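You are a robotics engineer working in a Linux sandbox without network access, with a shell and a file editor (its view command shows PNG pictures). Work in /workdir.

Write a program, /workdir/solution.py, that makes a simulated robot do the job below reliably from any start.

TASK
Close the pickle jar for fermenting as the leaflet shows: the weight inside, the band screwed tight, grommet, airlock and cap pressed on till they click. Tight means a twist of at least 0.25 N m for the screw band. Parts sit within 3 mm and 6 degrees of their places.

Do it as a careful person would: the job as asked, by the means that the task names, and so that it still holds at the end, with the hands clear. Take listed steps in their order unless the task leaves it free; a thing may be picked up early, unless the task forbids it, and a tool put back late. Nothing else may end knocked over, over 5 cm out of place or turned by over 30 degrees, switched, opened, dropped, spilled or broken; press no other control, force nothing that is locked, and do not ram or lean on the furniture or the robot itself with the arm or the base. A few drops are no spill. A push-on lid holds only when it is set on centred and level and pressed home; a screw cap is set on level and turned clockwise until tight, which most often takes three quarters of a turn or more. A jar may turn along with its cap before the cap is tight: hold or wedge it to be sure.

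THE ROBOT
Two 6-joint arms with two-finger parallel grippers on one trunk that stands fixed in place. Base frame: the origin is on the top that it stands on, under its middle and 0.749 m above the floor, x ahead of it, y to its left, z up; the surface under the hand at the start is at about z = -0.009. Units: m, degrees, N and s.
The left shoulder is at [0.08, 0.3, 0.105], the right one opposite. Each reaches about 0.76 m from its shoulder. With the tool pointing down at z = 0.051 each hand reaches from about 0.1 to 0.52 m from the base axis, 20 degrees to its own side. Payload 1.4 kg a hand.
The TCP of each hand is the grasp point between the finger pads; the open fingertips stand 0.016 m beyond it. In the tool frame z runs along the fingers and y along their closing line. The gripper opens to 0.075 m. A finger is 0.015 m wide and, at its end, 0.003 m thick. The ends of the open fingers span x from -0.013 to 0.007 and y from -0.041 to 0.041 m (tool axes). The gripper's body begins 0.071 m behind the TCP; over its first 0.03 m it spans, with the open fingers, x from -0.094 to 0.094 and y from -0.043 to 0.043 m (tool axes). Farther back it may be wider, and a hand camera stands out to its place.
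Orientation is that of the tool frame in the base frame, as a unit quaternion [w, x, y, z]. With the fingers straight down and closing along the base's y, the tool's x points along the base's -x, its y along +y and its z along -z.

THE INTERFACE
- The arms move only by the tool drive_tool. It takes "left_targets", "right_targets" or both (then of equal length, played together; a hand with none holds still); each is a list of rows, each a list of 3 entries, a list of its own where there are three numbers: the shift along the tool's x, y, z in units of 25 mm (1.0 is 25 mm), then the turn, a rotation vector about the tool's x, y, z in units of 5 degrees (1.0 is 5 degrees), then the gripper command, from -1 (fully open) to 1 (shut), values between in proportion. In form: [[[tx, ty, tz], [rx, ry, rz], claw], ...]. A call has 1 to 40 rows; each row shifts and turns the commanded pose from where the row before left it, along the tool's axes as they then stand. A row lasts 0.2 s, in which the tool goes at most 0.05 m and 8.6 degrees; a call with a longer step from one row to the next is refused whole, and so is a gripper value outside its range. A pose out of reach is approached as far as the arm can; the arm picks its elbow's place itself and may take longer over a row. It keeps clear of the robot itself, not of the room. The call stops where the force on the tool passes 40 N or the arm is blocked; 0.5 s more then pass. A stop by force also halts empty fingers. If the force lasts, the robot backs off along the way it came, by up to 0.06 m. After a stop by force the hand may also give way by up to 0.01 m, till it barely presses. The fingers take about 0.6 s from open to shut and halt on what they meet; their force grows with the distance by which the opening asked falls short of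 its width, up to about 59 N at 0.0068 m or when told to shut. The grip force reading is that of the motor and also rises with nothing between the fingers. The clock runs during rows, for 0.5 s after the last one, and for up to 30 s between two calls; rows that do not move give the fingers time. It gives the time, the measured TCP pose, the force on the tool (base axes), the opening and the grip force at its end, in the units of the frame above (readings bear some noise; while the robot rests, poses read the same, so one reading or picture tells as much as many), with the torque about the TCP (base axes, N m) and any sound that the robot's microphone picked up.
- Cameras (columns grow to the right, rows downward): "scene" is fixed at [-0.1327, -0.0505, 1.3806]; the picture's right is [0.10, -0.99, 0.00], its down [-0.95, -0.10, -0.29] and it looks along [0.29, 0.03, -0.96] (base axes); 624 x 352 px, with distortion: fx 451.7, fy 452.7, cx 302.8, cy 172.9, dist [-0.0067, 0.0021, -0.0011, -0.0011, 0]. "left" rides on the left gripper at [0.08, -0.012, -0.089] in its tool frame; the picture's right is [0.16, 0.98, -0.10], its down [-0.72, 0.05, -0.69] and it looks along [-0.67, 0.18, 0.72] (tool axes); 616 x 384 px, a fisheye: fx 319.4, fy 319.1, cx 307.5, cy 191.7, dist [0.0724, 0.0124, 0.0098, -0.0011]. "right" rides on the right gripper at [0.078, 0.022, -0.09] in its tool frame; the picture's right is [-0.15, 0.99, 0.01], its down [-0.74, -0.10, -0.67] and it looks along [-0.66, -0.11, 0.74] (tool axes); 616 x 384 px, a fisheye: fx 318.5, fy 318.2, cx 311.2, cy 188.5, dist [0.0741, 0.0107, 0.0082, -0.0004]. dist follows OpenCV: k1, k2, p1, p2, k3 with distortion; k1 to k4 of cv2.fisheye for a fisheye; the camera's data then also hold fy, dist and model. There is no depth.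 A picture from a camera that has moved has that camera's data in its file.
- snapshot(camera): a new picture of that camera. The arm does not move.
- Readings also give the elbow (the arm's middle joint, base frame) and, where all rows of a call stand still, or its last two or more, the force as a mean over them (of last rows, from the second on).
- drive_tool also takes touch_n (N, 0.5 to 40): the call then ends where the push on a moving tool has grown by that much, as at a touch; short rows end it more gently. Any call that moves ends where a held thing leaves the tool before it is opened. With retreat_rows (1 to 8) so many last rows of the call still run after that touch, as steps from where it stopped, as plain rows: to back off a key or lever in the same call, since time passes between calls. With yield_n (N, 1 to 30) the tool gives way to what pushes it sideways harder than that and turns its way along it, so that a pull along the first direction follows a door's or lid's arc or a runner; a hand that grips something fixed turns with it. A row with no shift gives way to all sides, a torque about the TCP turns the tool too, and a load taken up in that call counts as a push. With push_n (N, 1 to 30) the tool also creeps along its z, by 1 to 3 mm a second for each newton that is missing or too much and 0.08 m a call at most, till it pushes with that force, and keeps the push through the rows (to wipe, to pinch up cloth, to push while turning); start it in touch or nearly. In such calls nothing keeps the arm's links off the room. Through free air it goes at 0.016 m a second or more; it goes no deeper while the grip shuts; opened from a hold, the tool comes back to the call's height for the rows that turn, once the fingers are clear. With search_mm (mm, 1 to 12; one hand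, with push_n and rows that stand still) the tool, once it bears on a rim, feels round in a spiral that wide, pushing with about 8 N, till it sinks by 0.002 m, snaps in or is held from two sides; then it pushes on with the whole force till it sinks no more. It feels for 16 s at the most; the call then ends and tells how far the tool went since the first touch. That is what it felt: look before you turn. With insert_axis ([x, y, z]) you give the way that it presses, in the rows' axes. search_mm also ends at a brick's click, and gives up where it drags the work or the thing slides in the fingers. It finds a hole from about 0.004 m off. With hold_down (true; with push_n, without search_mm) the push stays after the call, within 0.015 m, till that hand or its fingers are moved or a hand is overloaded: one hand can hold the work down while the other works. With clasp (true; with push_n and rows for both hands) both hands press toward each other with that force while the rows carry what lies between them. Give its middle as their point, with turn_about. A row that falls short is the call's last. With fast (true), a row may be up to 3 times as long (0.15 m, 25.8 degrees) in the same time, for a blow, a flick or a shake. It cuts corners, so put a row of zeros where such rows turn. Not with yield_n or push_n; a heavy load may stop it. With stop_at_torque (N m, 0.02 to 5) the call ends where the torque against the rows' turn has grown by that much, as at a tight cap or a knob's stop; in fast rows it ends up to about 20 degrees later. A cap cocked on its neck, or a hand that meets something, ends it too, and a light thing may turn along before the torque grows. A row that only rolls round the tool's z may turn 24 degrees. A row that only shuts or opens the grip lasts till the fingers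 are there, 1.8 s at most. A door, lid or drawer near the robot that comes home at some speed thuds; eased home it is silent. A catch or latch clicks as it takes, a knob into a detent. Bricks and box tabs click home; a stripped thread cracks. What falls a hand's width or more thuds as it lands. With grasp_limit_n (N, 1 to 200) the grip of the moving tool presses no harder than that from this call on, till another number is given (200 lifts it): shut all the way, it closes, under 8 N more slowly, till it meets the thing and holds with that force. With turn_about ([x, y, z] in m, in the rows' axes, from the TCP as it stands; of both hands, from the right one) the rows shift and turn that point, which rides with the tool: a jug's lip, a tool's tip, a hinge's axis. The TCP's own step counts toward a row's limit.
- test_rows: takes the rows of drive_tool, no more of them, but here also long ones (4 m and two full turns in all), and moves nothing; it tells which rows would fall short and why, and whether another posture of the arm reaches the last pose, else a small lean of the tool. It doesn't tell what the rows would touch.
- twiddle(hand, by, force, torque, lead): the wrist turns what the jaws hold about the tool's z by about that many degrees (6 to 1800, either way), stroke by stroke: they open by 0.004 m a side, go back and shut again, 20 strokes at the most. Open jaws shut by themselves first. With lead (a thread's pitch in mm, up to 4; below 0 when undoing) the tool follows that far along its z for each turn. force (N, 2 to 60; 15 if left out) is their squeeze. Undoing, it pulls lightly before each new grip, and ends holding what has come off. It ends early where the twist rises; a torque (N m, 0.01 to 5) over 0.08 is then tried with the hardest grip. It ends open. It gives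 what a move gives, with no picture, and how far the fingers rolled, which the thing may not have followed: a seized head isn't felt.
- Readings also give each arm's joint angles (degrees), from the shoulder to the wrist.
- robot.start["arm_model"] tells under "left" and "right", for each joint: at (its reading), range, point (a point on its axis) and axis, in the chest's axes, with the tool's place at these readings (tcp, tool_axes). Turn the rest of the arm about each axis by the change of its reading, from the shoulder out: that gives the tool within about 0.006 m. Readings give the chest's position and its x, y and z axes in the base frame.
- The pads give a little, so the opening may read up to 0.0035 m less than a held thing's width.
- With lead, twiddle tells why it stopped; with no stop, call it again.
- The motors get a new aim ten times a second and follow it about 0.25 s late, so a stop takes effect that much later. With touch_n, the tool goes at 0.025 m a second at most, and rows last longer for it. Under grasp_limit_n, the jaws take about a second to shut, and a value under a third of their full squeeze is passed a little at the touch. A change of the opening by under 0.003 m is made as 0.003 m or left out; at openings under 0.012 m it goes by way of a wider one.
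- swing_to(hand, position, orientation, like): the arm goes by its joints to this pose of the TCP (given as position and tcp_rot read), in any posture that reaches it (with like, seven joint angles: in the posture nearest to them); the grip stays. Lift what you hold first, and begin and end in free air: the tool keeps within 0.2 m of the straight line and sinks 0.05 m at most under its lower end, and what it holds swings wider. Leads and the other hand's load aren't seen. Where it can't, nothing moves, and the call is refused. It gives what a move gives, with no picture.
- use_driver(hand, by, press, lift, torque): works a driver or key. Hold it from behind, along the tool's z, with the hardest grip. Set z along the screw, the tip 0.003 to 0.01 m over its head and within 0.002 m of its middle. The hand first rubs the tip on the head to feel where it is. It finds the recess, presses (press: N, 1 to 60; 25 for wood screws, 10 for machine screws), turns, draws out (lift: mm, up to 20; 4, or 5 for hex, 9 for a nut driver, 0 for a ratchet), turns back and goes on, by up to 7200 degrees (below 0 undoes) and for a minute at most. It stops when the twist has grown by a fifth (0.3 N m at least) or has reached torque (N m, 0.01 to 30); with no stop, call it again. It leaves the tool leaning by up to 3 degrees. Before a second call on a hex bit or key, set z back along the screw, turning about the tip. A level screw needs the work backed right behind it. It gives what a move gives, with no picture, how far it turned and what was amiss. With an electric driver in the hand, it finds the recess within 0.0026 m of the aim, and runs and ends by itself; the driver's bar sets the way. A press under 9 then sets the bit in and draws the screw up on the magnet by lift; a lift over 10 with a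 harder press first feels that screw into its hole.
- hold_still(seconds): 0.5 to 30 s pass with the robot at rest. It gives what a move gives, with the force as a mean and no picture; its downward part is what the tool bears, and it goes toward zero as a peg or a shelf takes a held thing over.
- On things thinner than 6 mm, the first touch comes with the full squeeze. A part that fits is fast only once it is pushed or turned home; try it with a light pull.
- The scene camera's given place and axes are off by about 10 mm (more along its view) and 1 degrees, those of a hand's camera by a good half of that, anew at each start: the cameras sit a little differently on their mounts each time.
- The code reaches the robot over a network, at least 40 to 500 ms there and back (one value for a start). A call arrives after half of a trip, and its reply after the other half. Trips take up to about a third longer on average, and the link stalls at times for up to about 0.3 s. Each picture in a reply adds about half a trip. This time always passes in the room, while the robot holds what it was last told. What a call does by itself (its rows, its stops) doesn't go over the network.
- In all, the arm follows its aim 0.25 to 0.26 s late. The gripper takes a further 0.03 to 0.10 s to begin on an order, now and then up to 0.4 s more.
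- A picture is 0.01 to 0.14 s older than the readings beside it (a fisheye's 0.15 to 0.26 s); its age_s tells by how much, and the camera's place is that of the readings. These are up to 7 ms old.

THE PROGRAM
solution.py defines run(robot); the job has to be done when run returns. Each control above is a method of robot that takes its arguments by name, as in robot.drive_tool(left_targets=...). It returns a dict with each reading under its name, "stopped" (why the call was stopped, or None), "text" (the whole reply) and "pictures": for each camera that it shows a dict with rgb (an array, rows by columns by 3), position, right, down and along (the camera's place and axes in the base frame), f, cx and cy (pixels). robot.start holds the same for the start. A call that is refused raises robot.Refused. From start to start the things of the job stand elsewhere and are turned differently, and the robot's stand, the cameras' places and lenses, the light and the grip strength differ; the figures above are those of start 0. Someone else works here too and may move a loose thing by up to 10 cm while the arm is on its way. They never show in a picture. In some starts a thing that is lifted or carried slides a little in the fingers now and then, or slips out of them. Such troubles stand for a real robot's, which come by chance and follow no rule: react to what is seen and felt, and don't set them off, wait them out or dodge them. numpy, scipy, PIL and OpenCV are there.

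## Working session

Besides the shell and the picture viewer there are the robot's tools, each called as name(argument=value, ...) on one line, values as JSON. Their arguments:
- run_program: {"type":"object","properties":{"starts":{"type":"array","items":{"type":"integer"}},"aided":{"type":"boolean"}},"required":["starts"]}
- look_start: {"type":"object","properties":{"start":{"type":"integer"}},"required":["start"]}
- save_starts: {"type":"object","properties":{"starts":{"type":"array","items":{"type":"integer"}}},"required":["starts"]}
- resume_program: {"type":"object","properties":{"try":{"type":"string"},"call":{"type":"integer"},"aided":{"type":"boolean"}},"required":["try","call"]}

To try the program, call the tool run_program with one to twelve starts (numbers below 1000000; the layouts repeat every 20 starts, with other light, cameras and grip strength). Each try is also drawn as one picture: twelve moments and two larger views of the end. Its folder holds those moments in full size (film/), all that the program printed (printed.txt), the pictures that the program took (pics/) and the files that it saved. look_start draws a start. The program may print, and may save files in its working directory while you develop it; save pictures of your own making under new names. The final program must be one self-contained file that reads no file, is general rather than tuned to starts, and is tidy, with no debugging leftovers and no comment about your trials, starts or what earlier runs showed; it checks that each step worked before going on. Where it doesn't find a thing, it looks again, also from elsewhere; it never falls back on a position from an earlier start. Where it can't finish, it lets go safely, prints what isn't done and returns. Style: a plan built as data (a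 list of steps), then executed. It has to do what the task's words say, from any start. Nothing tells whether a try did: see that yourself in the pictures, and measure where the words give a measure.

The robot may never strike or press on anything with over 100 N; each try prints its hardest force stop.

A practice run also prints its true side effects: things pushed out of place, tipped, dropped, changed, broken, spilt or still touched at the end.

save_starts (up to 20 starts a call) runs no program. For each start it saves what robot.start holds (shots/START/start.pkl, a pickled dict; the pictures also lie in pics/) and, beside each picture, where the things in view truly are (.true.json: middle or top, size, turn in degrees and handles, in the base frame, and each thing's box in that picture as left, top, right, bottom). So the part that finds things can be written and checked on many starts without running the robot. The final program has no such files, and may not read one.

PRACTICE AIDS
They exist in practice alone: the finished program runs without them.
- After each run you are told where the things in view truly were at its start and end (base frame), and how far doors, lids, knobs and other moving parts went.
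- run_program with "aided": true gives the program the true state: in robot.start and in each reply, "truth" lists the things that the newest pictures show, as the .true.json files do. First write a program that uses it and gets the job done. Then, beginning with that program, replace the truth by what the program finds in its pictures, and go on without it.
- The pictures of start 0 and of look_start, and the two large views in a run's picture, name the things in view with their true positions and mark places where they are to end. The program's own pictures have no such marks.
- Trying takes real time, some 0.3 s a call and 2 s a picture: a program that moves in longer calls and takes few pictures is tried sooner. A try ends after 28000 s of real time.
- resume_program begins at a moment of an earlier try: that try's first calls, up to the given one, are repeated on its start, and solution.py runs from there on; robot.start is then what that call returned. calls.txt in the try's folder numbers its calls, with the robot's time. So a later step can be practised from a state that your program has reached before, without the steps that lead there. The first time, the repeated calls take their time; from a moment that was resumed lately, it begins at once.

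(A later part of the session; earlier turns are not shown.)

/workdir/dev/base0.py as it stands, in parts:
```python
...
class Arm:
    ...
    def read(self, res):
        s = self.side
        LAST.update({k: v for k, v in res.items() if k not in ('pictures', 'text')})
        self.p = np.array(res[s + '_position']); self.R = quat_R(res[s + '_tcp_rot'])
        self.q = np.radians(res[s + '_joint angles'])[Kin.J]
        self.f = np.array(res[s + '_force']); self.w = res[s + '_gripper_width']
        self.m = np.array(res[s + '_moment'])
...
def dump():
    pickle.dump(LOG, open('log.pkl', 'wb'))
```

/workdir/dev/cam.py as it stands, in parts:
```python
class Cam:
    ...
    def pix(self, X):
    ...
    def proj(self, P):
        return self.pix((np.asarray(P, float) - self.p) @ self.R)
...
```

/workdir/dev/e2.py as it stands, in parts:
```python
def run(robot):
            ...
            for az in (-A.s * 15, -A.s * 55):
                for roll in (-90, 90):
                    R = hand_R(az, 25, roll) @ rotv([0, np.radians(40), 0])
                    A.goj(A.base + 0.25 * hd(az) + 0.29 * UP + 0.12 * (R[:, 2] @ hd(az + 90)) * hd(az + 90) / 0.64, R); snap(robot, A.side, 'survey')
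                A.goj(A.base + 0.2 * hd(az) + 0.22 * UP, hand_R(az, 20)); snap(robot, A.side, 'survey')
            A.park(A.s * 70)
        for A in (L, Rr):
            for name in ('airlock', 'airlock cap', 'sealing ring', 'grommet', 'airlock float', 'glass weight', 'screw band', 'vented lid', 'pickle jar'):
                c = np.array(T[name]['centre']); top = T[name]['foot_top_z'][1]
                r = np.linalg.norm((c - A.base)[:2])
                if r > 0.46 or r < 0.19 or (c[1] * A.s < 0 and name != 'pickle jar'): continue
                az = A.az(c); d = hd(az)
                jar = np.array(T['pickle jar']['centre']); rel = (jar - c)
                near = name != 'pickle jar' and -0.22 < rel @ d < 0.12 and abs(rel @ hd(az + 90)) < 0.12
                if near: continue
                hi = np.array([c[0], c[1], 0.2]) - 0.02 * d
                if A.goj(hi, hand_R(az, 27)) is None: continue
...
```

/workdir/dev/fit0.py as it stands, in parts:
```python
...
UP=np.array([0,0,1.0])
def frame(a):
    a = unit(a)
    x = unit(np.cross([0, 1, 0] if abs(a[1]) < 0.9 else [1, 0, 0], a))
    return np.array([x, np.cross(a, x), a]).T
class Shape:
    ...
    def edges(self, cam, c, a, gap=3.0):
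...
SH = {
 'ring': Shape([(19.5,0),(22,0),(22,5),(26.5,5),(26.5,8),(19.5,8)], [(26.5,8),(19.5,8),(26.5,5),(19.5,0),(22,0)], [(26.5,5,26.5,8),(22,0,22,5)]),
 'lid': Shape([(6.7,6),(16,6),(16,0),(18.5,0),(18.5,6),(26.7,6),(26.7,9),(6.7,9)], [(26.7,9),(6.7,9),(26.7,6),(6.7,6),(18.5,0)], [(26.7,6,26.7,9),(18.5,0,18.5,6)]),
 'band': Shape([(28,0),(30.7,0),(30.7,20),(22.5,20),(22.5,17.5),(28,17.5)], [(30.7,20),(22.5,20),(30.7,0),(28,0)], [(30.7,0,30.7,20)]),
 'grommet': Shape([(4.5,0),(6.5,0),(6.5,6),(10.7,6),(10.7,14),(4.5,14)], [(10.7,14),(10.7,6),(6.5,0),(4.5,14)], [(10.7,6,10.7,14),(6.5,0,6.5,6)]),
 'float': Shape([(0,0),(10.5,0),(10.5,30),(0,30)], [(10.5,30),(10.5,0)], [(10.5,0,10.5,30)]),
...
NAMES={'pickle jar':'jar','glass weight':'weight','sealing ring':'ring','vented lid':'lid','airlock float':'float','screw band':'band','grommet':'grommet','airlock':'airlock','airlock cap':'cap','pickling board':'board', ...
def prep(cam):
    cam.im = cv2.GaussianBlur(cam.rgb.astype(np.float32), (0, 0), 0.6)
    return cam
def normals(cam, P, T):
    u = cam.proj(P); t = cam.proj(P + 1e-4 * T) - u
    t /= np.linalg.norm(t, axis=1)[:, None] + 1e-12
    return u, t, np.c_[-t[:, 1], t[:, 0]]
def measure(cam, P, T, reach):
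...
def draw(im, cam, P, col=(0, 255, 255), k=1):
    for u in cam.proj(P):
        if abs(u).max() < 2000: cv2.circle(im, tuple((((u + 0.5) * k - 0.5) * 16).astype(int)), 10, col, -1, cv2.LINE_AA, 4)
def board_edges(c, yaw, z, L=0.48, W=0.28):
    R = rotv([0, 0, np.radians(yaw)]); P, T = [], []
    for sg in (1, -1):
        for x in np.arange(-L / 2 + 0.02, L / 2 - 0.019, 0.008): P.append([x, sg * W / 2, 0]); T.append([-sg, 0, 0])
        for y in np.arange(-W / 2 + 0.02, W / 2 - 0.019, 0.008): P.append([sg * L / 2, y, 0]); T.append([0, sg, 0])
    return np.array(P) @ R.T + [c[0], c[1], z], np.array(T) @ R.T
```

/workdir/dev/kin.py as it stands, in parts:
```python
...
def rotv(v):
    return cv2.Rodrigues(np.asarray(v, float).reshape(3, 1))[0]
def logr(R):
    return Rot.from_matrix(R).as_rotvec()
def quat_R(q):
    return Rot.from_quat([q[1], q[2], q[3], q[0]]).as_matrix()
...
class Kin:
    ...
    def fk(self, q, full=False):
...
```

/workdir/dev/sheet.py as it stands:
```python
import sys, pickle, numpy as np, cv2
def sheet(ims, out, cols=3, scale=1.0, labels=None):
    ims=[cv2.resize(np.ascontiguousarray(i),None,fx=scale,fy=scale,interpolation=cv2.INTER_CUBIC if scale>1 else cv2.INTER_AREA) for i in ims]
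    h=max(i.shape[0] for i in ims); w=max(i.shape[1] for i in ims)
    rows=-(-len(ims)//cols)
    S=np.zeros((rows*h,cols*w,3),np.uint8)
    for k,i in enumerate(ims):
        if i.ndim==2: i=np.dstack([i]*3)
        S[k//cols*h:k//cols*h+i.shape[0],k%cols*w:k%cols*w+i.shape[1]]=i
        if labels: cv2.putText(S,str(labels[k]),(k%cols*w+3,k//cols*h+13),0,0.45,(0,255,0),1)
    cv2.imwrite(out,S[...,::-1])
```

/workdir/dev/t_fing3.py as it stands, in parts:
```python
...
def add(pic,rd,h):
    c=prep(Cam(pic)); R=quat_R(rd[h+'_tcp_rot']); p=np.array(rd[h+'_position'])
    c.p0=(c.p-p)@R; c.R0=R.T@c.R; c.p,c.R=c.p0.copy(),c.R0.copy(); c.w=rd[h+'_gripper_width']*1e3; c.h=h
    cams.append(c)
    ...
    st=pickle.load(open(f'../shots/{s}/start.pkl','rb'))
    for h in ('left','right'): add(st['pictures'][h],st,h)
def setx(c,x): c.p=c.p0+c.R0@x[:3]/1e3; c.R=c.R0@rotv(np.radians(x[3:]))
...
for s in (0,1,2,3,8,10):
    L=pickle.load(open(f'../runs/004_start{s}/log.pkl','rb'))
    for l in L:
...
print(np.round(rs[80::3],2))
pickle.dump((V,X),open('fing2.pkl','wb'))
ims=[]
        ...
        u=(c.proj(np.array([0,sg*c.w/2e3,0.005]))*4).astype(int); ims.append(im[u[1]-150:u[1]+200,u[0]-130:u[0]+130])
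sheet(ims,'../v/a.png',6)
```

View /workdir/v/a.png

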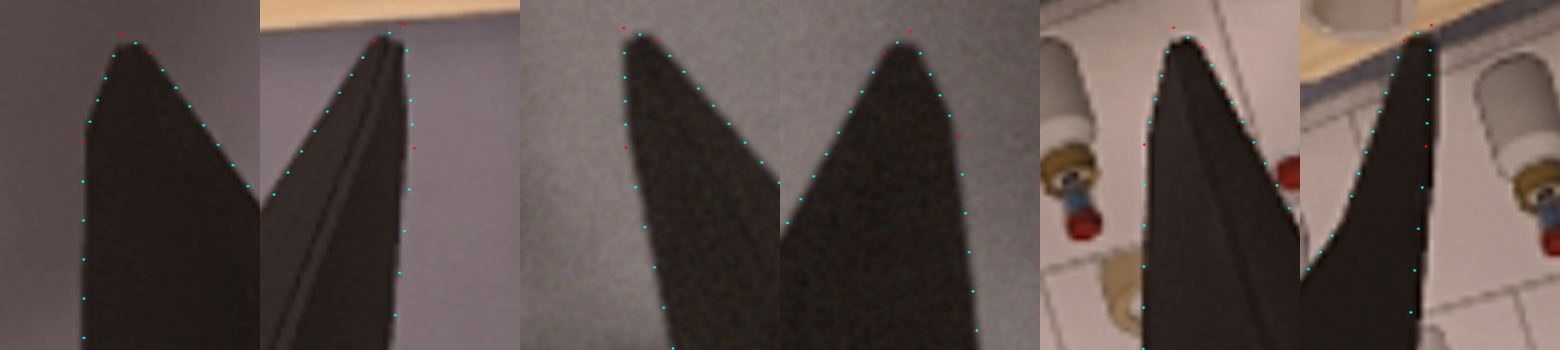

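```bash
cd /workdir/dev && cat >> fit0.py <<'EOF'
def orient(cam):
    if not hasattr(cam, 'Z'):
        im = cv2.GaussianBlur(cam.rgb.astype(np.float32), (0, 0), 0.8)
        gx, gy = cv2.Sobel(im, cv2.CV_32F, 1, 0, scale=1 / 8), cv2.Sobel(im, cv2.CV_32F, 0, 1, scale=1 / 8)
        xx, yy, xy = (gx * gx).sum(2), (gy * gy).sum(2), (gx * gy).sum(2)
        E = xx + yy
        cam.Z = np.dstack([xx - yy, 2 * xy]) / (cv2.dilate(E, np.ones((3, 3))) + 4 * np.median(E) + 2)[..., None]
    return cam.Z
def look_up(M, U):
    U = np.asarray(U, np.float32); sh = U.shape[:-1]
    U = U.reshape(-1, sh[-1], 2)
    out = np.concatenate([cv2.remap(M, U[i:i + 30000], None, cv2.INTER_LINEAR) for i in range(0, len(U), 30000)])
    return out.reshape(sh + M.shape[2:])
def support(cam, P, T):
    u, t, n = normals(cam, P, T)
    z = look_up(orient(cam), u)
    return z[:, 0] * (n[:, 0] ** 2 - n[:, 1] ** 2) + z[:, 1] * 2 * n[:, 0] * n[:, 1]
def search(cam, shape, c, a, side, depth, top=4):
    mid = c + a * shape.rims[0, 1] / 1e3
    D = np.linalg.norm(mid - cam.p); F = frame(mid - cam.p); px = D / cam.f[0]
    P, T, I = shape.edges(cam, c, a, 5); u, t, n = normals(cam, P, T)
    Z = cv2.GaussianBlur(orient(cam), (0, 0), 1.5)
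    k = int(side / px / 2.5); dstep = min(2.5 * px * D / (shape.rims[:, 0].max() / 1e3), 0.05 * D); m = int(round(depth / dstep))
    G = np.stack(np.meshgrid(np.arange(-k, k + 1) * 2.5 * px, np.arange(-k, k + 1) * 2.5 * px, np.arange(-m, m + 1) * dstep, indexing='ij'), -1).reshape(-1, 3) @ F.T
    z = look_up(Z, cam.proj(P + G[:, None]))
    sc = (z[..., 0] * (n[:, 0] ** 2 - n[:, 1] ** 2) + z[..., 1] * 2 * n[:, 0] * n[:, 1]).mean(1)
    out = []; U = cam.proj(mid + G)
    for _ in range(top):
        j = sc.argmax(); out.append(c + G[j]); sc[np.linalg.norm(U - U[j], axis=1) < 4] = -1
    return out
def refine(cam, shape, c, a, tilt=4.0, depth=0.01):
    a0, c0 = a.copy(), c.copy()
    for reach in (4, 4, 3, 2, 2, 2):
        P, T, I = shape.edges(cam, c, a); u, n, off, wt, ins = measure(cam, P, T, reach)
        wt = wt / (1 + (off / (0.3 * reach)) ** 2) / 0.7 ** 2
        F = frame(a)
        D = [np.eye(3)[k] + 0 * P for k in range(3)] + [np.cross(F[:, k], P - c) for k in range(2)]
        J = np.array([((cam.proj(P + 1e-5 * d) - u) * n).sum(1) / 1e-5 for d in D]).T
        pr = 1 / np.r_[[depth] * 3, [np.radians(tilt)] * 2] ** 2
        H = J.T @ (J * wt[:, None]) + np.diag(pr)
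        dx = np.linalg.solve(H, J.T @ (wt * off) + pr * np.r_[c0 - c, np.cross(a, a0) @ F[:, :2]])
        c = c + dx[:3]; a = rotv(F[:, :2] @ dx[3:]) @ a
    P, T, I = shape.edges(cam, c, a)
    return c, a, support(cam, P, T).mean()
def find(cam, shape, c, a, side=0.02, depth=0.012, tilt=4.0):
    return max((refine(cam, shape, g, a, tilt) for g in search(cam, shape, c, a, side, depth)), key=lambda r: r[2])
def crop(cam, P, size=310, marks=True):
    U = cam.proj(P); u = (U.max(0) + U.min(0)) / 2; k = size / (np.ptp(U, axis=0).max() + 24)
    M = np.array([[-k, 0, size / 2 + k * u[0]], [0, -k, size / 2 + k * u[1]]])
    im = cv2.warpAffine(cam.rgb, M, (size, size), flags=cv2.INTER_CUBIC)
    im = (255 * (im / max(np.percentile(im, 99.5),1)).clip(0, 1) ** 0.7).astype(np.uint8)
    if marks:
        for p in U @ M[:, :2].T + M[:, 2]: cv2.circle(im, tuple((p * 16).astype(int)), 8, (0, 0, 255), -1, cv2.LINE_AA, 4)
    return im
EOF
cat > t_fit.py <<'EOF'
from fit0 import *
from sheet import *
V,X=pickle.load(open('fing2.pkl','rb'))
res=[]
for s in (0,1,2,3,8,10):
    L=pickle.load(open(f'../runs/004_start{s}/log.pkl','rb'))
    for i,l in enumerate(L):
        if l['tag'] not in NAMES: continue
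        nm=NAMES[l['tag']]
        c=prep(Cam(l['pictures'][l['cam']])); x=X[2*s+(l['cam']=='right')]
        c.p=c.p+c.R@x[:3]/1e3; c.R=c.R@rotv(np.radians(x[3:]))
        t=[t for t in l['truth'] if t['name']==l['tag']]
        if not t or t[0]['tilt']: continue
        t=t[0]; c0=np.r_[t['centre'][:2],t['foot_top_z'][0]]
        ce,a,sc=find(c,SH[nm],c0,UP)
        res.append((nm,s,i,c,ce,a,sc))
        print(s,l['cam'][0],nm.ljust(8),((ce-c0)*1e3).round(1),np.degrees(a[:2]).round(1),round(float(sc),2),end=' | ' if len(res)%2 else '\n')
pickle.dump([(r[0],r[1],r[2],r[3].p,r[3].R)+r[4:] for r in res],open('fits.pkl','wb'))
ims=[];lab=[]
for nm in SH:
    rr=sorted([r for r in res if r[0]==nm],key=lambda r:-r[6])
    for r in (rr[0],rr[len(rr)//2]):
        ims.append(crop(r[3],SH[nm].edges(r[3],r[4],r[5],4)[0]));lab.append(f'{r[1]} {r[2]} {r[6]:.2f}')
sheet(ims,'../v/a.png',6,1,lab)
EOF
time python3 t_fit.py
```

```text
0 l band     [5.6 1.8 2.4] [-1.7 -1. ] 0.64 | 0 l band     [ 5.6  3.9 -1.9] [-2.1 -1.4] 0.6
0 l jar      [ 12.4 -10.2  -3.3] [ 0.7 -0.2] 0.27 | 0 l jar      [ 9.9 -5.2 -1.8] [-1.8  0. ] 0.38
0 r grommet  [ 6.7  1.9 -0. ] [-2.7 -2.3] 0.49 | 0 r grommet  [ 6.   3.1 -0.3] [-3.2 -1.9] 0.48
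1 l ring     [-3.6  2.  -4. ] [ 2.7 -0.3] 0.75 | 1 l ring     [-2.7  2.2 -0.9] [ 2.5 -0.6] 0.75
1 l weight   [-0.6 -0.7 -8. ] [ 3.8 -0.2] 0.4 | 1 l weight   [ 0.   0.7 -6.2] [2.3 0.9] 0.42
1 l band     [-0.4 -3.3 -8.6] [3.2 1. ] 0.74 | 1 l band     [-0.2 -2.5 -4.6] [2.9 1.1] 0.69
1 l jar      [ 10.7   4.8 -16.6] [-0.9  0.1] 0.26 | 1 l jar      [ 4.2  7.3 -4.9] [-0.5  0.3] 0.33
1 r cap      [ 6.2 -0.2 -5. ] [-0.4  0.3] 0.7 | 1 r cap      [ 3.1  1.1 -4.6] [-0.3  0.4] 0.73
1 r grommet  [ 6.  -0.2 -2.2] [-2.6 -1.4] 0.47 | 1 r grommet  [ 3.1 -1.8  0.1] [ 0.1 -0.2] 0.53
1 r float    [ 5.3 -1.6 -3.9] [0.  0.2] 0.58 | 1 r float    [ 2.6 -1.1 -1.7] [ 0.2 -0.2] 0.59
2 l ring     [ 0.9 -0.8  2.5] [-1.2 -0.1] 0.74 | 2 l ring     [0.1 0.  1.9] [-1.  0.] 0.73
2 l weight   [ 7.2 -1.9 -3.9] [-0.8 -0.2] 0.42 | 2 l weight   [ 4.9  1.  -5.6] [-2.2 -0. ] 0.41
2 l lid      [0.9 0.2 1.6] [-1.2 -0.4] 0.75 | 2 l lid      [1.1 1.4 1. ] [-1.  -0.3] 0.74
2 l jar      [ 12.4 -10.1  -4.1] [-0.1 -0.7] 0.22 | 2 l jar      [ 5.7 -5.2 -0.1] [-0.5  0.5] 0.3
2 r airlock  [ 6.4  8.3 -2.4] [-1.5 -0.7] 0.45 | 2 r airlock  [ 3.4  9.5 -5.3] [-1.1 -1.5] 0.52
2 r cap      [ 6.4  4.5 -3.1] [-2.2 -1.3] 0.7 | 2 r cap      [ 2.1  6.2 -2.9] [-1.9 -0.9] 0.72
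2 r grommet  [ 4.9  5.7 -1.9] [-3.8 -1.9] 0.5 | 2 r grommet  [ 3.1  5.6 -2.8] [-3.1 -2.9] 0.53
2 r jar      [ 2.  13.1 -3.1] [-1.3 -2.1] 0.33 | 3 l weight   [ 7.3 -6.3 -2.5] [-0.2  1. ] 0.49
3 l weight   [ 4.4 -4.  -3.2] [0.4 1.2] 0.5 | 3 l jar      [  5.4 -12.2   1.7] [-0.8  0.9] 0.31
3 l jar      [ 3.4 -5.3  2. ] [-1.6  0.7] 0.39 | 3 r airlock  [10.  15.8 -2.3] [-0.5 -1.7] 0.48
3 r airlock  [ 7.5 18.2 -6.8] [-1.5 -2.4] 0.49 | 3 r cap      [6.6 7.  3.7] [-4.9 -2.3] 0.73
3 r cap      [ 4.9  8.7 -1.8] [-4.4 -3. ] 0.77 | 3 r grommet  [-11.   18.2   9.1] [-1.  -4.9] 0.52
3 r grommet  [-11.8  20.7   3.4] [-0.3 -3.8] 0.59 | 3 r float    [ 3.7 15.9  4.9] [-3.3 -4.4] 0.68
3 r float    [ 0.5 17.5  0.4] [-2.8 -4.6] 0.7 | 3 r lid      [-5.  14.9  7.2] [-1.9 -4.1] 0.71
3 r lid      [-7.7 11.6  6.6] [ 1.9 -5. ] 0.5 | 3 r jar      [-15.4   1.6  13.5] [0.1 0.3] 0.19
8 l ring     [0.8 0.5 3.9] [-1.4 -1. ] 0.78 | 8 l ring     [0.8 0.8 2.4] [-1.5 -1.2] 0.77
8 l grommet  [ 1.7 -7.2  3.9] [-2.8  1.9] 0.58 | 8 l grommet  [ 1.7 -6.7  2.9] [-3.2  1. ] 0.65
8 l weight   [ 7.2 -2.5 -1.7] [-0.1 -0.5] 0.47 | 8 l weight   [ 5.6 -0.1 -3.4] [-0.4  0.1] 0.52
8 l band     [  1.8 -10.    5.5] [-1.2  0.8] 0.62 | 8 l band     [  2.9 -11.    1.2] [-1.8  1.7] 0.6
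8 r jar      [ 9.7 20.9  1.5] [ 0.5 -0.5] 0.24 | 8 r jar      [ 2.8 12.7 -3.5] [-0.1 -0.3] 0.27
10 l lid      [ 2.1 -2.   6.2] [-3.3  0.4] 0.73 | 10 l lid      [ 2.7 -0.4  2.3] [-3.3  0.4] 0.73
10 l jar      [ -1.1 -28.7  -3.4] [-0.7  2.1] 0.23 | 10 l jar      [ -3.5 -17.1   5.3] [-0.2  0.1] 0.28
10 r airlock  [ 4.3  3.8 -3.1] [0.6 0.1] 0.42 | 10 r airlock  [ 2.6  4.7 -2.9] [ 0.1 -0.7] 0.53
10 r cap      [ 2.6  1.8 -2.8] [-0.2 -1. ] 0.77 | 10 r cap      [ 1.1  3.2 -3.4] [-0.3 -1.3] 0.83
10 r float    [ 2.6  2.9 -2.5] [ 0.1 -1.3] 0.77 | 10 r float    [ 0.1  3.8 -1.9] [ 0.8 -1.6] 0.75
10 r jar      [ 2.4  4.  -3.9] [-0.3 -0.2] 0.29 | 10 r jar      [0.3 2.8 0.5] [-0.2 -1.6] 0.35
real	0m11.601s
user	0m11.043s
sys	0m0.921s
```

View /workdir/v/a.png

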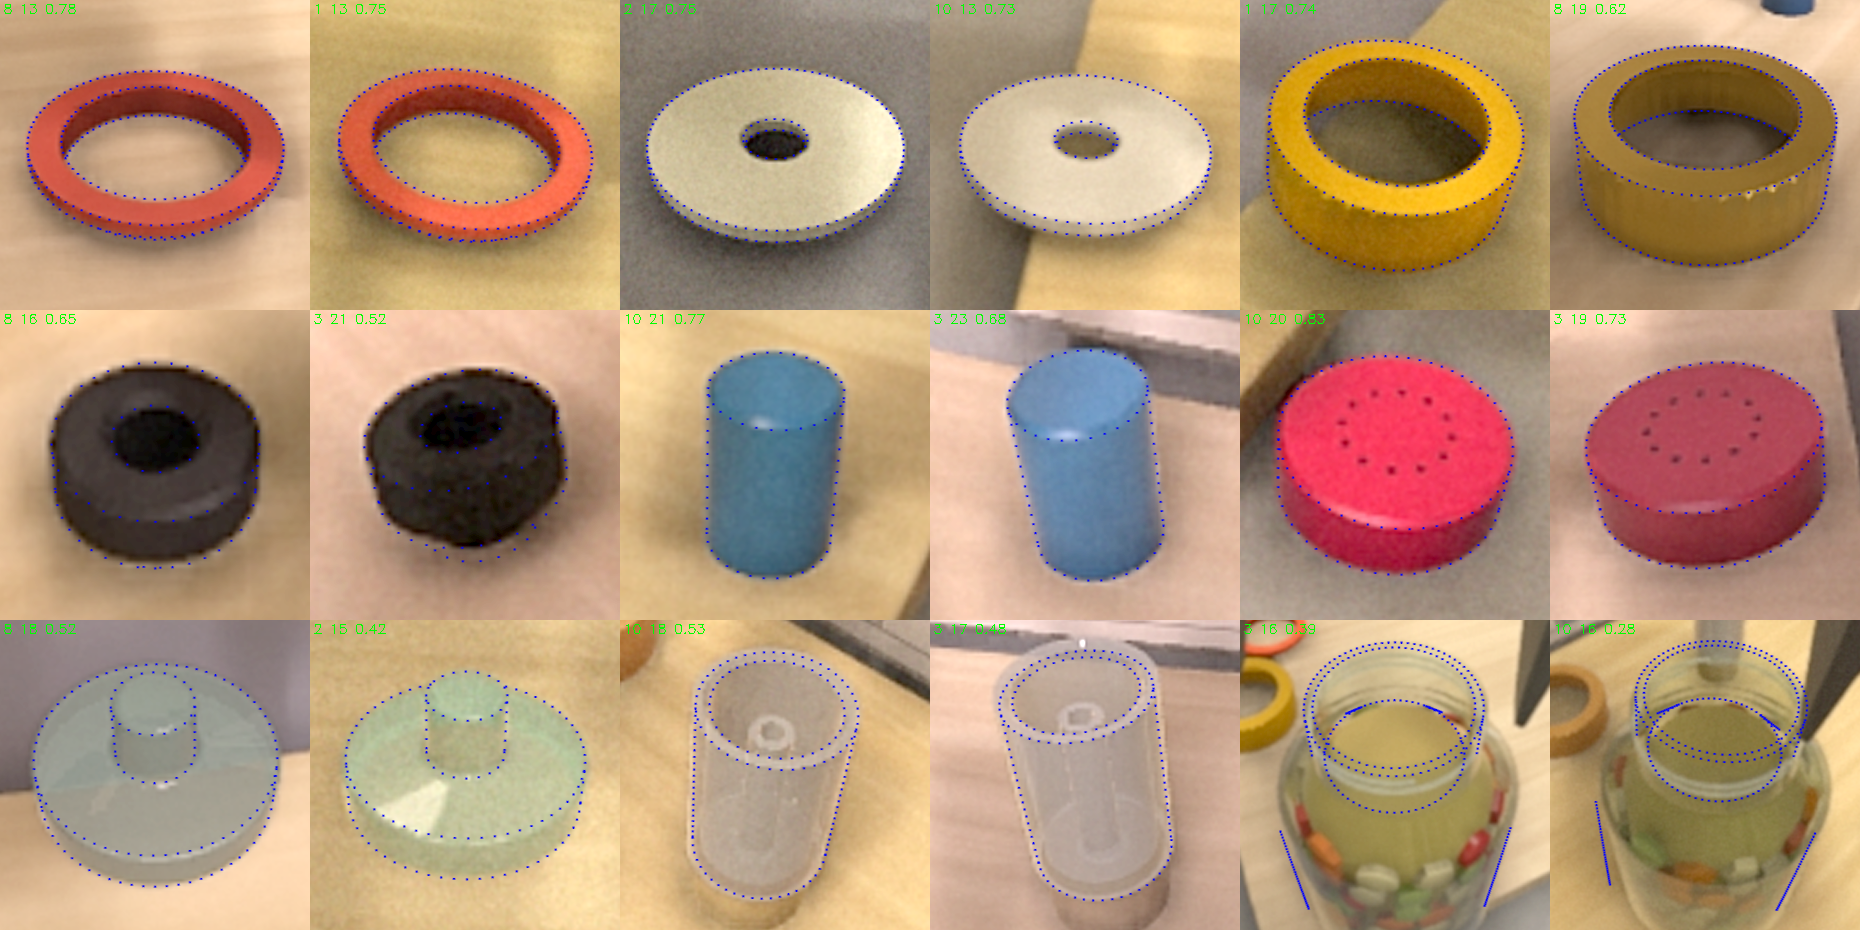

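```bash
cd /workdir/dev && cat >> fit0.py <<'EOF'
def finger_mask(cam, p, R, w):
    m = np.zeros(cam.rgb.shape[:2], np.uint8)
    F = np.array([(6.5,0,17),(-8,0,16),(6,3.2,16),(-8,3,16),(8,0,-11),(6,7.7,-11),(-31,0,-11),(-31,7.7,-11),(11,0,-49),(7,24,-49),(-64,0,-49),(-64,24,-49),(14,0,-66),(14,28,-66),(-70,0,-66),(-70,28,-66)],float)
    def fill(V):
        s = np.linspace(0, 1, 5)[:, None, None, None]
        Q = (V[:, None] * s + V[None] * (1 - s)).reshape(-1, 3)
        cv2.fillConvexPoly(m, cv2.convexHull(cam.proj(Q / 1e3 @ R.T + p).astype(np.int32)), 1)
    for sg in (1, -1):
        W = F * [1, sg, 1] + [0, sg * w * 500, 0]
        for i in (0, 4, 8): fill(W[i:i + 8])
    fill(np.array([(x, y * (w * 500 + 28), z) for x in (-90, 20) for y in (-1, 1) for z in (-62, -100)]))
    return cv2.dilate(m, np.ones((7, 7))).astype(np.float32)
EOF
cat > t_pose.py <<'EOF'
from fit0 import *
from sheet import *
V,X=pickle.load(open('fing2.pkl','rb'))
import json
def world(c,T,bx):
    b=T['board']; P,Tg=board_edges(np.array(b['centre'][:2])+bx[:2],b['yaw']+bx[2],b['foot_top_z'][0]+0.015)
    out=np.cross(Tg,UP); near=((c.p-P)*out).sum(1)>0
    P=np.r_[P,P[near]-0.015*UP];Tg=np.r_[Tg,Tg[near]]
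    Ps,Ts,K=[P],[Tg],[0*P[:,0]]
    for nm in ('ring','lid','band','cap','float','grommet','weight'):
        t=T[nm]
        if t['tilt']: continue
        P,Tg,_=SH[nm].edges(c,np.r_[t['centre'][:2],t['foot_top_z'][0]],UP,6); Ps.append(P);Ts.append(Tg);K.append(1+0*P[:,0])
    P,Tg,K=np.vstack(Ps),np.vstack(Ts),np.concatenate(K)
    u=c.proj(P); ok=(look_up(1-c.mask,u)>0.9)&((P-c.p)@c.R[:,2]>0.02)
    return P[ok],Tg[ok],K[ok]
out=[];ims=[]
for s in (0,1,2,3,8,10):
    L=pickle.load(open(f'../runs/004_start{s}/log.pkl','rb'))
    T={NAMES[t['name']]:t for t in json.load(open(f'../shots/{s}/pics/000_scene.true.json'))['things'] if t['name'] in NAMES}
    cams=[]
    for i,l in enumerate(L):
        h=l['cam']
        if h=='scene' or l['tag'] in('gripper',): continue
        c=prep(Cam(l['pictures'][h])); x=X[2*s+(h=='right')]; rd=l['read']
        c.p=c.p+c.R@x[:3]/1e3; c.R=c.R@rotv(np.radians(x[3:]))
        c.tp,c.tR=np.array(rd[h+'_position']),quat_R(rd[h+'_tcp_rot'])
        c.mask=finger_mask(c,c.tp,c.tR,rd[h+'_gripper_width']); c.p0,c.R0=c.p.copy(),c.R.copy(); c.h=h;c.i=i;c.tag=l['tag'];c.q=np.radians(rd[h+'_joint angles'])[Kin.J]
        P,Tg,K=world(c,T,np.zeros(3))
        if len(P)<60: continue
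        u,t,n=normals(c,P,Tg); Z=cv2.GaussianBlur(orient(c),(0,0),3)
        G=np.radians(np.stack(np.meshgrid(np.arange(-8,8.1,.6),np.arange(-8,8.1,.6),np.arange(-5,5.1,1)),-1).reshape(-1,3))
        Rs=Rot.from_rotvec(G).as_matrix()
        z=look_up(Z,c.pix(((P-c.p)@c.R)@Rs)); sc=(z[..., 0] * (n[:, 0] ** 2 - n[:, 1] ** 2) + z[..., 1] * 2 * n[:, 0] * n[:, 1]).mean(1)
        c.R=c.R@Rs[sc.argmax()]; cams.append(c)
    bx=np.zeros(3)
    for reach in (14,10,8,6,5,4,3,3,3,3):
        n=len(cams);H=np.zeros((6*n+3,)*2);b=np.zeros(6*n+3)
        for k,c in enumerate(cams):
            P,Tg,K=world(c,T,bx); u,nn,off,wt,ins=measure(c,P,Tg,reach); dist=np.linalg.norm(P-c.p,axis=1)
            wt=wt/(1+(off/(0.3*reach))**2)/(1+(K*0.0007*300/dist)**2)
            D=[-np.eye(3)[j]+0*P for j in range(3)]+[-np.cross(np.eye(3)[j],P-c.p) for j in range(3)]+[np.eye(3)[j]*(1-K)[:,None] for j in range(2)]+[np.cross(UP,P-T['board']['centre'])*(1-K)[:,None]*np.pi/180]
            J=np.array([((c.proj(P+1e-5*d)-u)*nn).sum(1)/1e-5 for d in D]).T; idx=np.r_[6*k+np.arange(6),6*n+np.arange(3)]
            Hk=J.T@(J*wt[:,None]); c.H=Hk[:6,:6]; H[np.ix_(idx,idx)]+=Hk; b[idx]+=J.T@(wt*off)
            pr=1/np.r_[[0.01]*3,[0.05]*3]**2; H[idx[:6],idx[:6]]+=pr; b[idx[:6]]+=pr*np.r_[c.p0-c.p,logr(c.R0@c.R.T)]
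            c.sc=support(c,P,Tg).mean(); c.med=np.median(abs(off))
        pr=1/np.array([3e-4,3e-4,.3])**2;H[-3:,-3:]+=np.diag(pr);b[-3:]-=pr*bx
        dx=np.linalg.solve(H,b);bx+=dx[-3:]
        for k,c in enumerate(cams): c.p=c.p+dx[6*k:6*k+3]; c.R=rotv(dx[6*k+3:6*k+6])@c.R
    print(s,bx.round(4),np.round([c.med for c in cams],1))
    for c in cams:
        out.append(dict(s=s,h=c.h,i=c.i,tag=c.tag,q=c.q,p=c.p,R=c.R,p0=c.p0,R0=c.R0,H=c.H,sc=c.sc,med=c.med,tp=c.tp,tR=c.tR))
    c=cams[len(cams)*2//3]; im=c.rgb.copy(); im[c.mask>0,2]=90; draw(im,c,world(c,T,bx)[0]); ims.append(im[::-1,::-1])
pickle.dump(out,open('poses.pkl','wb'))
sheet(ims,'../v/a.png',3,0.8)
EOF
time python3 t_pose.py
cat > t_err.py <<'EOF'
from fit0 import *
import pickle
D=pickle.load(open('poses.pkl','rb'))
np.set_printoptions(linewidth=200,suppress=True,precision=2)
def cols(k,d,model):
    p,R,P,A=k.fk(d['q'],True); c=d['p0']
    tw=[np.r_[np.cross(A[j],c-P[j]),A[j]] for j in range(6)]
    C=[t*np.pi/180 for t in tw]; sig=[2]*6
    if 'g' in model:
        ms=[(1.2,(P[1]+P[2])/2,1),(1.0,(P[2]+P[3])/2,2),(0.4,P[4],3),(0.9,P[5]+R[:,2]*0.03,5)]
        for j in (1,2,3,4):
            tau=sum(np.cross(x-P[j],[0,0,-9.8*m])@A[j] for m,x,l in ms if l>=j)
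            C.append(tw[j]*tau*np.pi/180); sig.append(1)
    if 'l' in model:
        for j in range(6): C.append(tw[j]*(d['q'][j]-k.at[j])*np.pi/180); sig.append(1)
    if 'b' in model:
        for j in range(3): C.append(np.eye(6)[j]*1e-3); sig.append(4)
    if 'm' in model:
        for j in range(3): C.append(np.r_[np.cross(R[:,j],c-p),R[:,j]]*np.pi/180); sig.append(0.4)
        for j in range(3): C.append(np.r_[R[:,j],0,0,0]*1e-3); sig.append(0.7)
    return np.array(C).T,np.array(sig)
for model in ('m','gm','gbm','glbm'):
  print(model)
  for s in (0,1,2,3,8,10):
    st=pickle.load(open(f'../shots/{s}/start.pkl','rb'))
    for h in ('left','right'):
        k=Kin(st['arm_model'][h],np.array(st['chest position']))
        ds=[d for d in D if d['s']==s and d['h']==h and d['sc']>0.3 and d['med']<0.8]
        if len(ds)<5: continue
        ws=np.ones(len(ds))
        for it in range(5):
            H=0;b=0;S=[]
            for d,w in zip(ds,ws):
                C,sig=cols(k,d,model); e=np.r_[d['p']-d['p0'],logr(d['R']@d['R0'].T)]
                W=np.linalg.inv(np.linalg.inv(d['H']+np.eye(6))*2+np.diag(np.r_[[5e-4]*3,[.002]*3]**2))
                H=H+w*C.T@W@C;b=b+w*C.T@W@e;S.append((C,e,W))
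            x=np.linalg.solve(H+np.diag(1/sig**2),b)
            r=np.array([e-C@x for C,e,W in S]); chi=np.array([ri@W@ri/6 for ri,(C,e,W) in zip(r,S)]); ws=1/(1+chi/4)
        print(s,h[0],len(ds),'chi %.1f mm %.1f deg %.2f'%(np.median(chi),np.median(np.linalg.norm(r[:,:3],axis=1))*1e3,np.degrees(np.median(np.linalg.norm(r[:,3:],axis=1)))),x[:-6])
EOF
python3 t_err.py
```

```text
0 [-1.000e-04  3.000e-04  1.109e-01] [0.2 0.4 0.3 0.2 0.3 0.3 0.5 0.3 0.3 0.4 0.3 0.5 0.5 0.4 0.4 0.4 0.5 0.3
 0.3 0.3 0.3]
1 [-1.000e-04 -4.000e-04  3.655e-01] [0.2 0.3 0.4 0.3 0.4 0.3 0.2 0.3 0.3 0.3 0.4 0.6 0.6 0.5 0.6 0.6 0.6 0.3
 0.3 0.7 0.8 0.5 0.4 0.5 0.4 0.3 0.3 0.3 0.3]
2 [-0.0001  0.0003  0.0161] [0.2 0.3 0.4 1.4 0.3 0.3 0.1 0.3 0.3 0.3 0.3 0.5 0.5 0.4 0.5 0.5 0.5 0.2
 0.2 0.6 0.3 0.5 0.5 0.6 0.6 0.2 0.2 0.2 0.3 0.2]
3 [-5.000e-04 -3.000e-04 -4.271e-01] [0.3 0.4 0.6 0.4 0.4 0.3 0.3 0.2 0.6 0.3 0.7 0.7 0.4 0.4 0.4 0.4 0.4 0.3
 0.9 0.4 0.4 0.3 0.5 0.6 0.5 0.4 0.4 0.4 0.4]
8 [ 1.000e-04 -5.000e-04  2.764e-01] [0.3 0.2 0.4 0.9 0.3 0.3 0.4 0.5 0.2 0.4 0.4 0.4 0.7 0.5 0.5 0.3 0.3 0.5
 0.6 0.5 0.5 0.3 0.3 0.3 0.3]
10 [ 2.000e-04 -4.000e-04 -2.735e-01] [0.2 0.7 0.3 0.5 0.3 0.4 0.2 0.2 0.4 0.4 0.2 0.4 0.4 0.3 0.3 0.3 0.3 0.4
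 0.5 0.4 0.2 0.2 0.3 0.3 0.3 0.3 0.3]
m
0 l 14 chi 1.9 mm 3.7 deg 0.46 [-0.9   1.43 -1.04  2.29 -1.35 -3.01]
0 r 7 chi 1.6 mm 2.6 deg 0.46 [-0.74 -0.62  0.53  0.27 -2.02  1.34]
1 l 18 chi 5.0 mm 6.4 deg 0.78 [ 0.95 -1.45  0.81 -1.49  0.2  -0.5 ]
1 r 10 chi 2.9 mm 3.6 deg 0.74 [ 0.04 -0.61  0.52 -0.65 -0.81  0.2 ]
2 l 17 chi 2.8 mm 1.8 deg 0.52 [-0.11  0.38 -0.45  1.18  0.56  1.02]
2 r 12 chi 1.8 mm 2.6 deg 0.50 [-0.09  0.49 -0.62  1.38  0.64 -1.95]
3 l 13 chi 0.7 mm 1.7 deg 0.28 [-0.12  0.28 -0.4   1.53  0.18 -1.91]
3 r 15 chi 9.3 mm 6.3 deg 0.54 [-0.48  1.81 -1.91  3.8   2.64  1.15]
8 l 17 chi 3.5 mm 2.1 deg 0.45 [-0.98  0.29  0.24  0.75 -1.27 -0.86]
8 r 7 chi 2.9 mm 2.9 deg 0.30 [ 0.3   1.94 -1.74  2.68  2.87 -1.91]
10 l 14 chi 4.8 mm 3.5 deg 0.37 [-0.67  1.49 -1.06  2.99  1.29 -1.15]
10 r 13 chi 3.0 mm 3.3 deg 0.76 [ 0.19  0.34 -0.23  0.01  0.51 -0.27]
gm
0 l 14 chi 1.7 mm 3.6 deg 0.50 [-0.85  1.43 -0.48  1.57 -1.32 -2.99 -0.01 -0.12  1.15  0.03]
0 r 7 chi 1.1 mm 2.0 deg 0.39 [-0.8  -1.39 -1.05  0.4  -2.07  1.33  0.23  0.33 -0.14  0.38]
1 l 18 chi 4.6 mm 6.1 deg 0.76 [ 1.04 -2.92  1.34 -1.57  0.34 -0.39  0.22 -0.   -0.15  0.3 ]
1 r 10 chi 2.4 mm 3.2 deg 0.68 [ 0.03 -1.47 -0.56 -0.72 -0.84  0.2   0.16  0.27  0.03  0.72]
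2 l 17 chi 2.6 mm 2.1 deg 0.56 [-0.1   0.31  0.73  0.26  0.6   1.   -0.   -0.24  1.35  0.69]
2 r 12 chi 1.5 mm 2.5 deg 0.49 [-0.08  0.66  0.2   1.08  0.66 -1.94 -0.02 -0.2   0.54  0.48]
3 l 13 chi 0.6 mm 1.7 deg 0.27 [-0.11  0.44 -0.34  1.14  0.19 -1.91 -0.02 -0.05  0.74  0.18]
3 r 15 chi 9.6 mm 4.5 deg 0.67 [-0.46  2.97 -0.46  3.    2.73  1.22 -0.14 -0.4   1.69 -0.07]
8 l 17 chi 5.2 mm 2.2 deg 0.69 [-0.93  0.63 -0.7   0.18 -1.22 -0.8  -0.06  0.17  0.91  0.05]
8 r 7 chi 1.5 mm 2.8 deg 0.33 [ 0.31  2.61  0.09  2.52  2.91 -1.92 -0.18 -0.38  0.23 -0.68]
10 l 14 chi 5.3 mm 3.5 deg 0.36 [-0.69  1.8  -0.79  2.72  1.26 -1.15 -0.05 -0.08  0.5  -0.02]
10 r 13 chi 3.2 mm 2.9 deg 0.73 [ 0.18 -0.53 -0.04 -0.29  0.51 -0.27  0.11  0.04  0.27 -0.09]
gbm
0 l 14 chi 0.8 mm 2.7 deg 0.52 [-0.22 -0.17 -0.18  2.48 -1.12 -2.49  0.07 -0.04  0.74  0.19  8.36 -0.4  -2.55]
0 r 7 chi 0.8 mm 2.4 deg 0.45 [-0.5  -0.62 -1.21  0.02 -2.03  1.7   0.19  0.28  0.12  0.41 -0.57 -3.61  1.71]
1 l 18 chi 1.1 mm 2.6 deg 0.40 [  0.22  -0.21  -0.57  -1.85   0.14  -1.04   0.03  -0.07   0.46   0.47 -12.33  -0.32  -1.74]
1 r 10 chi 1.7 mm 3.0 deg 0.62 [-0.26 -0.36 -1.1  -0.85 -0.79 -0.25  0.11  0.25 -0.09  0.43 -4.65 -0.84  1.33]
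2 l 17 chi 1.7 mm 2.2 deg 0.50 [-0.04 -0.83  0.98  0.87  0.74  0.84  0.06 -0.25  1.23  1.09  3.72 -2.45 -3.24]
2 r 12 chi 1.1 mm 2.7 deg 0.59 [-0.03  0.05  1.13  0.83  0.58 -1.88  0.02 -0.25  0.7   0.6   2.55  0.85  1.68]
3 l 13 chi 0.5 mm 1.1 deg 0.26 [ 0.11 -0.1  -0.53  1.5   0.06 -1.56  0.01  0.05  0.52  0.26  4.03  0.33 -1.19]
3 r 15 chi 1.3 mm 1.5 deg 0.39 [ 0.56 -0.17  0.82  4.08  2.76  2.21  0.04 -0.25  0.81  0.43 15.38  0.71 -2.15]
8 l 17 chi 3.0 mm 2.3 deg 0.65 [-0.36 -0.33  0.62  0.64 -1.2  -0.15  0.01  0.02  0.62  0.2   6.54  0.83 -0.23]
8 r 7 chi 0.6 mm 1.1 deg 0.31 [ 0.54 -0.06  0.71  2.95  2.74 -1.63  0.   -0.2   0.37  0.43  9.97  3.2  -0.63]
10 l 14 chi 1.4 mm 3.0 deg 0.65 [ 0.6  -1.2   0.86  3.34  1.6   0.32  0.22 -0.1   0.85  0.   14.47 -1.6  -1.01]
10 r 13 chi 3.3 mm 2.8 deg 0.66 [-0.06  0.04 -0.34 -0.41  0.51 -0.59  0.08  0.04  0.29 -0.1  -3.   -0.08  1.1 ]
glbm
0 l 14 chi 0.6 mm 2.7 deg 0.54 [-0.27 -0.05 -0.31  2.38 -1.1  -2.47  0.02  0.1   0.52 -0.02  0.12 -0.04 -0.45 -0.03  0.02 -0.09  8.54 -0.63 -1.35]
0 r 7 chi 0.8 mm 2.1 deg 0.41 [-0.77 -0.56 -0.59  0.56 -2.01  1.68  0.12  0.12 -0.14  0.04  0.34  0.21  0.48  0.32 -0.05 -0.09  0.64 -2.16  1.54]
1 l 18 chi 0.9 mm 2.1 deg 0.32 [  0.09  -0.37  -0.4   -1.98   0.23  -0.98   0.01   0.04   0.34   0.05   0.36  -0.05  -0.25   0.27  -0.05  -0.14 -11.12  -1.04  -0.12]
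1 r 10 chi 1.4 mm 2.7 deg 0.61 [-0.26 -0.17 -0.38 -0.83 -0.78 -0.27  0.1   0.02  0.17  0.1  -0.02  0.16  0.44  0.24 -0.13  0.   -4.64 -0.6   1.54]
2 l 17 chi 1.2 mm 1.9 deg 0.42 [-0.23 -0.66  0.98  0.6   0.73  0.93  0.02 -0.05  1.23  0.04  0.35  0.19 -0.24  0.71 -0.15 -0.5   4.88 -3.03 -0.27]
2 r 12 chi 1.0 mm 3.0 deg 0.57 [-0.05  0.24  0.68  1.24  0.61 -1.89  0.01 -0.23  0.62  0.11  0.06  0.16  0.17 -0.02 -0.16 -0.19  2.94  1.12  1.28]
3 l 13 chi 0.4 mm 1.1 deg 0.24 [ 0.03 -0.47 -0.52  1.08  0.07 -1.57  0.04  0.17  0.66  0.08  0.1  -0.03  0.14  0.5  -0.08 -0.04  4.31 -0.14  0.74]
3 r 15 chi 1.7 mm 1.5 deg 0.50 [ 0.39  0.05  0.57  3.94  2.77  2.18  0.01 -0.1   0.93  0.12  0.28  0.49  0.14  0.54 -0.05 -0.19 16.42  1.42 -0.25]
8 l 17 chi 2.8 mm 2.1 deg 0.71 [-0.42 -0.67  1.03  0.83 -1.21 -0.06  0.05 -0.03  0.57 -0.07  0.16 -0.39 -0.15  0.08  0.13 -0.32  7.25  0.64  0.24]
8 r 7 chi 0.6 mm 1.2 deg 0.33 [ 0.56 -0.01  0.31  2.73  2.75 -1.63 -0.   -0.06  0.51  0.08 -0.03  0.11 -0.05  0.48 -0.15 -0.07  9.95  3.24  0.45]
10 l 14 chi 1.6 mm 3.0 deg 0.73 [ 0.41 -0.97  0.51  2.42  1.56  0.32  0.15  0.21  1.2  -0.09  0.23  0.35  0.01  1.46  0.15 -0.2  14.88 -1.84  2.96]
10 r 13 chi 2.1 mm 2.3 deg 0.56 [-0.39  0.86 -0.69 -0.87  0.54 -0.74 -0.05  0.26  0.43  0.01  0.29  0.55 -0.31  0.41  0.17 -0.06 -3.73  0.67  3.01]
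real	0m36.110s
user	0m34.090s
sys	0m3.341s
```

View /workdir/v/a.png

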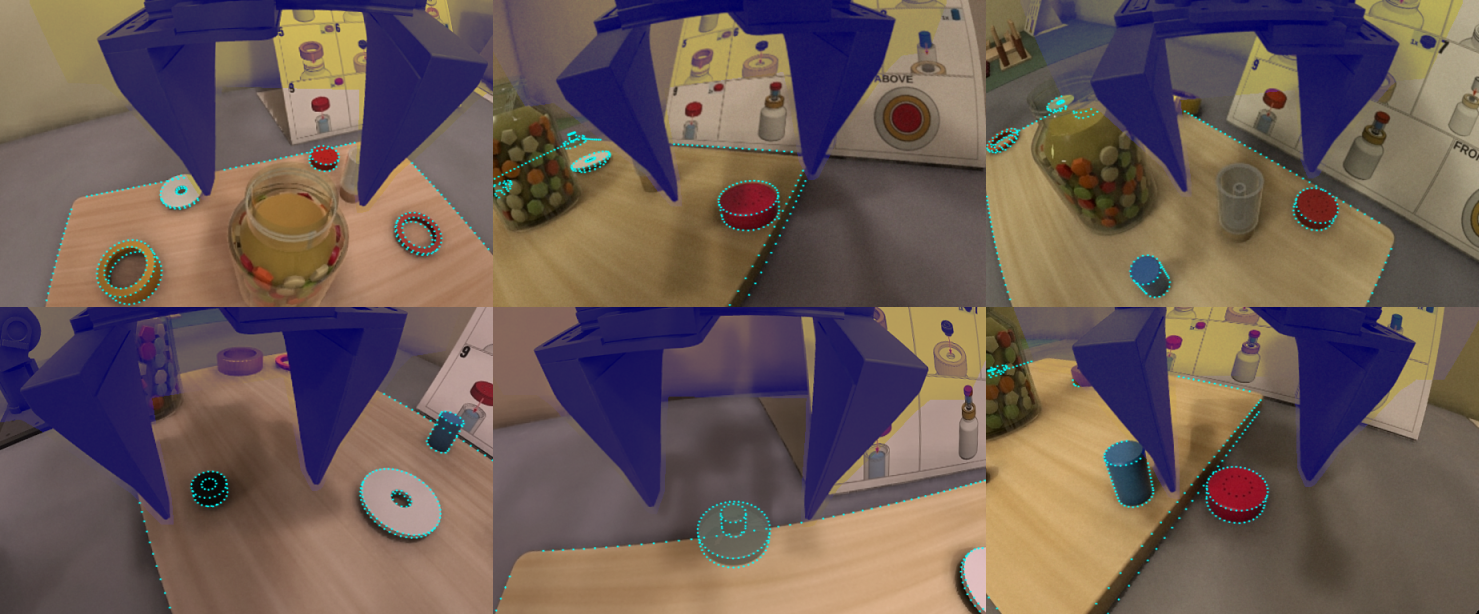

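```bash
cd /workdir/dev && python3 - <<'EOF'
s=open('t_err.py').read()
s=s.replace("    if 'b' in model:","""    if 'f' in model:
        rd=LL[d['s']][d['i']]['read'];F=np.array(rd[d['h']+'_force']);M=np.array(rd[d['h']+'_moment'])
        for j in range(6):
            tau=np.cross(A[j],p-P[j])@F+A[j]@M
            C.append(tw[j]*np.tanh(tau/(0.5 if j<3 else 0.1))*np.pi/180); sig.append(.3)
    if 'p' in model:
        for j in (4,5):
            tau=np.cross(P[5]+R[:,2]*0.03+R[:,0]*0.02-P[j],[0,0,-9.8])@A[j]
            C.append(tw[j]*np.tanh(tau/0.03)*np.pi/180); sig.append(.5)
    if 'v' in model:
        q0=np.radians(LL[d['s']][d['i']-1]['read'][d['h']+'_joint angles'])[Kin.J]
        for j in range(6): C.append(tw[j]*np.tanh((d['q'][j]-q0[j])/0.02)*np.pi/180); sig.append(.3)
    if 'r' in model:
        for j in range(2): C.append(np.r_[np.cross(np.eye(3)[j],c-P[0]),np.eye(3)[j]]*np.pi/180); sig.append(.5)
    if 'b' in model:""")
s=s.replace("for model in ('m','gm','gbm','glbm'):","LL={s:[{'read':l['read']} for l in pickle.load(open(f'../runs/004_start{s}/log.pkl','rb'))] for s in (0,1,2,3,8,10)}\nfor model in ('bm','fbm','pbm','vbm','rbm','gfpvrbm'):\n  XS=[];CH=[]")
s=s.replace("        print(s,h[0]","        XS.append(x);CH.append([np.median(chi),np.median(np.linalg.norm(r[:,:3],axis=1))*1e3,np.degrees(np.median(np.linalg.norm(r[:,3:],axis=1)))])\n        if 0: print(s,h[0]")
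s+="  print(np.mean(CH,0),'\\n mean',np.mean(XS,0),'\\n std',np.std(XS,0))\n"
open('t_err2.py','w').write(s)
EOF
python3 t_err2.py
```

```text
bm
[1.6  2.22 0.5 ] 
 mean [ 0.03  0.24 -0.5   1.64  0.31 -0.39  3.19 -0.32 -1.56  0.24 -0.17 -0.    0.35  0.06 -0.79] 
 std [0.33 0.26 0.43 1.91 1.44 1.4  7.7  1.84 1.92 0.22 0.13 0.12 0.41 0.39 0.34]
fbm
[1.4  2.05 0.44] 
 mean [-0.03  0.19 -0.45  1.66  0.29 -0.45  0.09  0.03 -0.02  0.02  0.04 -0.03  3.16  0.07 -1.41  0.24 -0.2  -0.    0.26  0.05 -0.69] 
 std [0.38 0.3  0.46 1.89 1.49 1.39 0.15 0.06 0.06 0.1  0.09 0.13 7.8  1.32 1.79 0.25 0.14 0.12 0.42 0.4  0.35]
pbm
[1.45 2.24 0.51] 
 mean [ 0.05  0.34 -0.55  1.76  0.32 -0.36 -0.14  0.24  3.36 -0.14 -1.3   0.22 -0.35  0.    0.22  0.04 -0.76] 
 std [0.32 0.3  0.41 1.91 1.43 1.39 0.17 0.19 7.76 1.83 1.79 0.19 0.11 0.13 0.42 0.41 0.25]
vbm
[1.31 2.04 0.48] 
 mean [ 0.03  0.16 -0.56  1.74  0.31 -0.42 -0.04 -0.   -0.03 -0.06 -0.13 -0.08  3.28 -0.16 -1.72  0.23 -0.13  0.    0.43  0.05 -0.48] 
 std [0.32 0.17 0.46 1.97 1.43 1.42 0.08 0.12 0.09 0.07 0.07 0.09 7.58 1.93 2.14 0.26 0.15 0.1  0.39 0.31 0.4 ]
rbm
[0.66 1.52 0.32] 
 mean [ 0.04  0.68 -0.28  1.49  0.01 -0.24 -0.05 -0.87  4.43 -0.17 -1.73  0.25 -0.15 -0.01  0.14  0.08 -0.84] 
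 std [0.31 0.32 0.35 1.87 1.46 1.42 0.19 0.44 7.79 2.2  1.55 0.11 0.13 0.1  0.39 0.28 0.24]
gfpvrbm
[0.31 1.35 0.22] 
 mean [ 0.01  0.41  0.14  1.39  0.03 -0.28  0.03 -0.06  0.24  0.38  0.07  0.05 -0.    0.    0.03 -0.03 -0.04  0.12 -0.04  0.02  0.03 -0.01 -0.08 -0.08 -0.02 -0.88  4.7   0.05 -1.08  0.21 -0.13 -0.01  0.08
  0.08 -0.15] 
 std [0.33 0.43 0.89 1.67 1.48 1.39 0.03 0.16 0.36 0.38 0.1  0.06 0.03 0.06 0.04 0.06 0.11 0.1  0.06 0.06 0.07 0.05 0.05 0.06 0.17 0.42 7.74 1.61 1.29 0.14 0.14 0.08 0.29 0.24 0.16]
```

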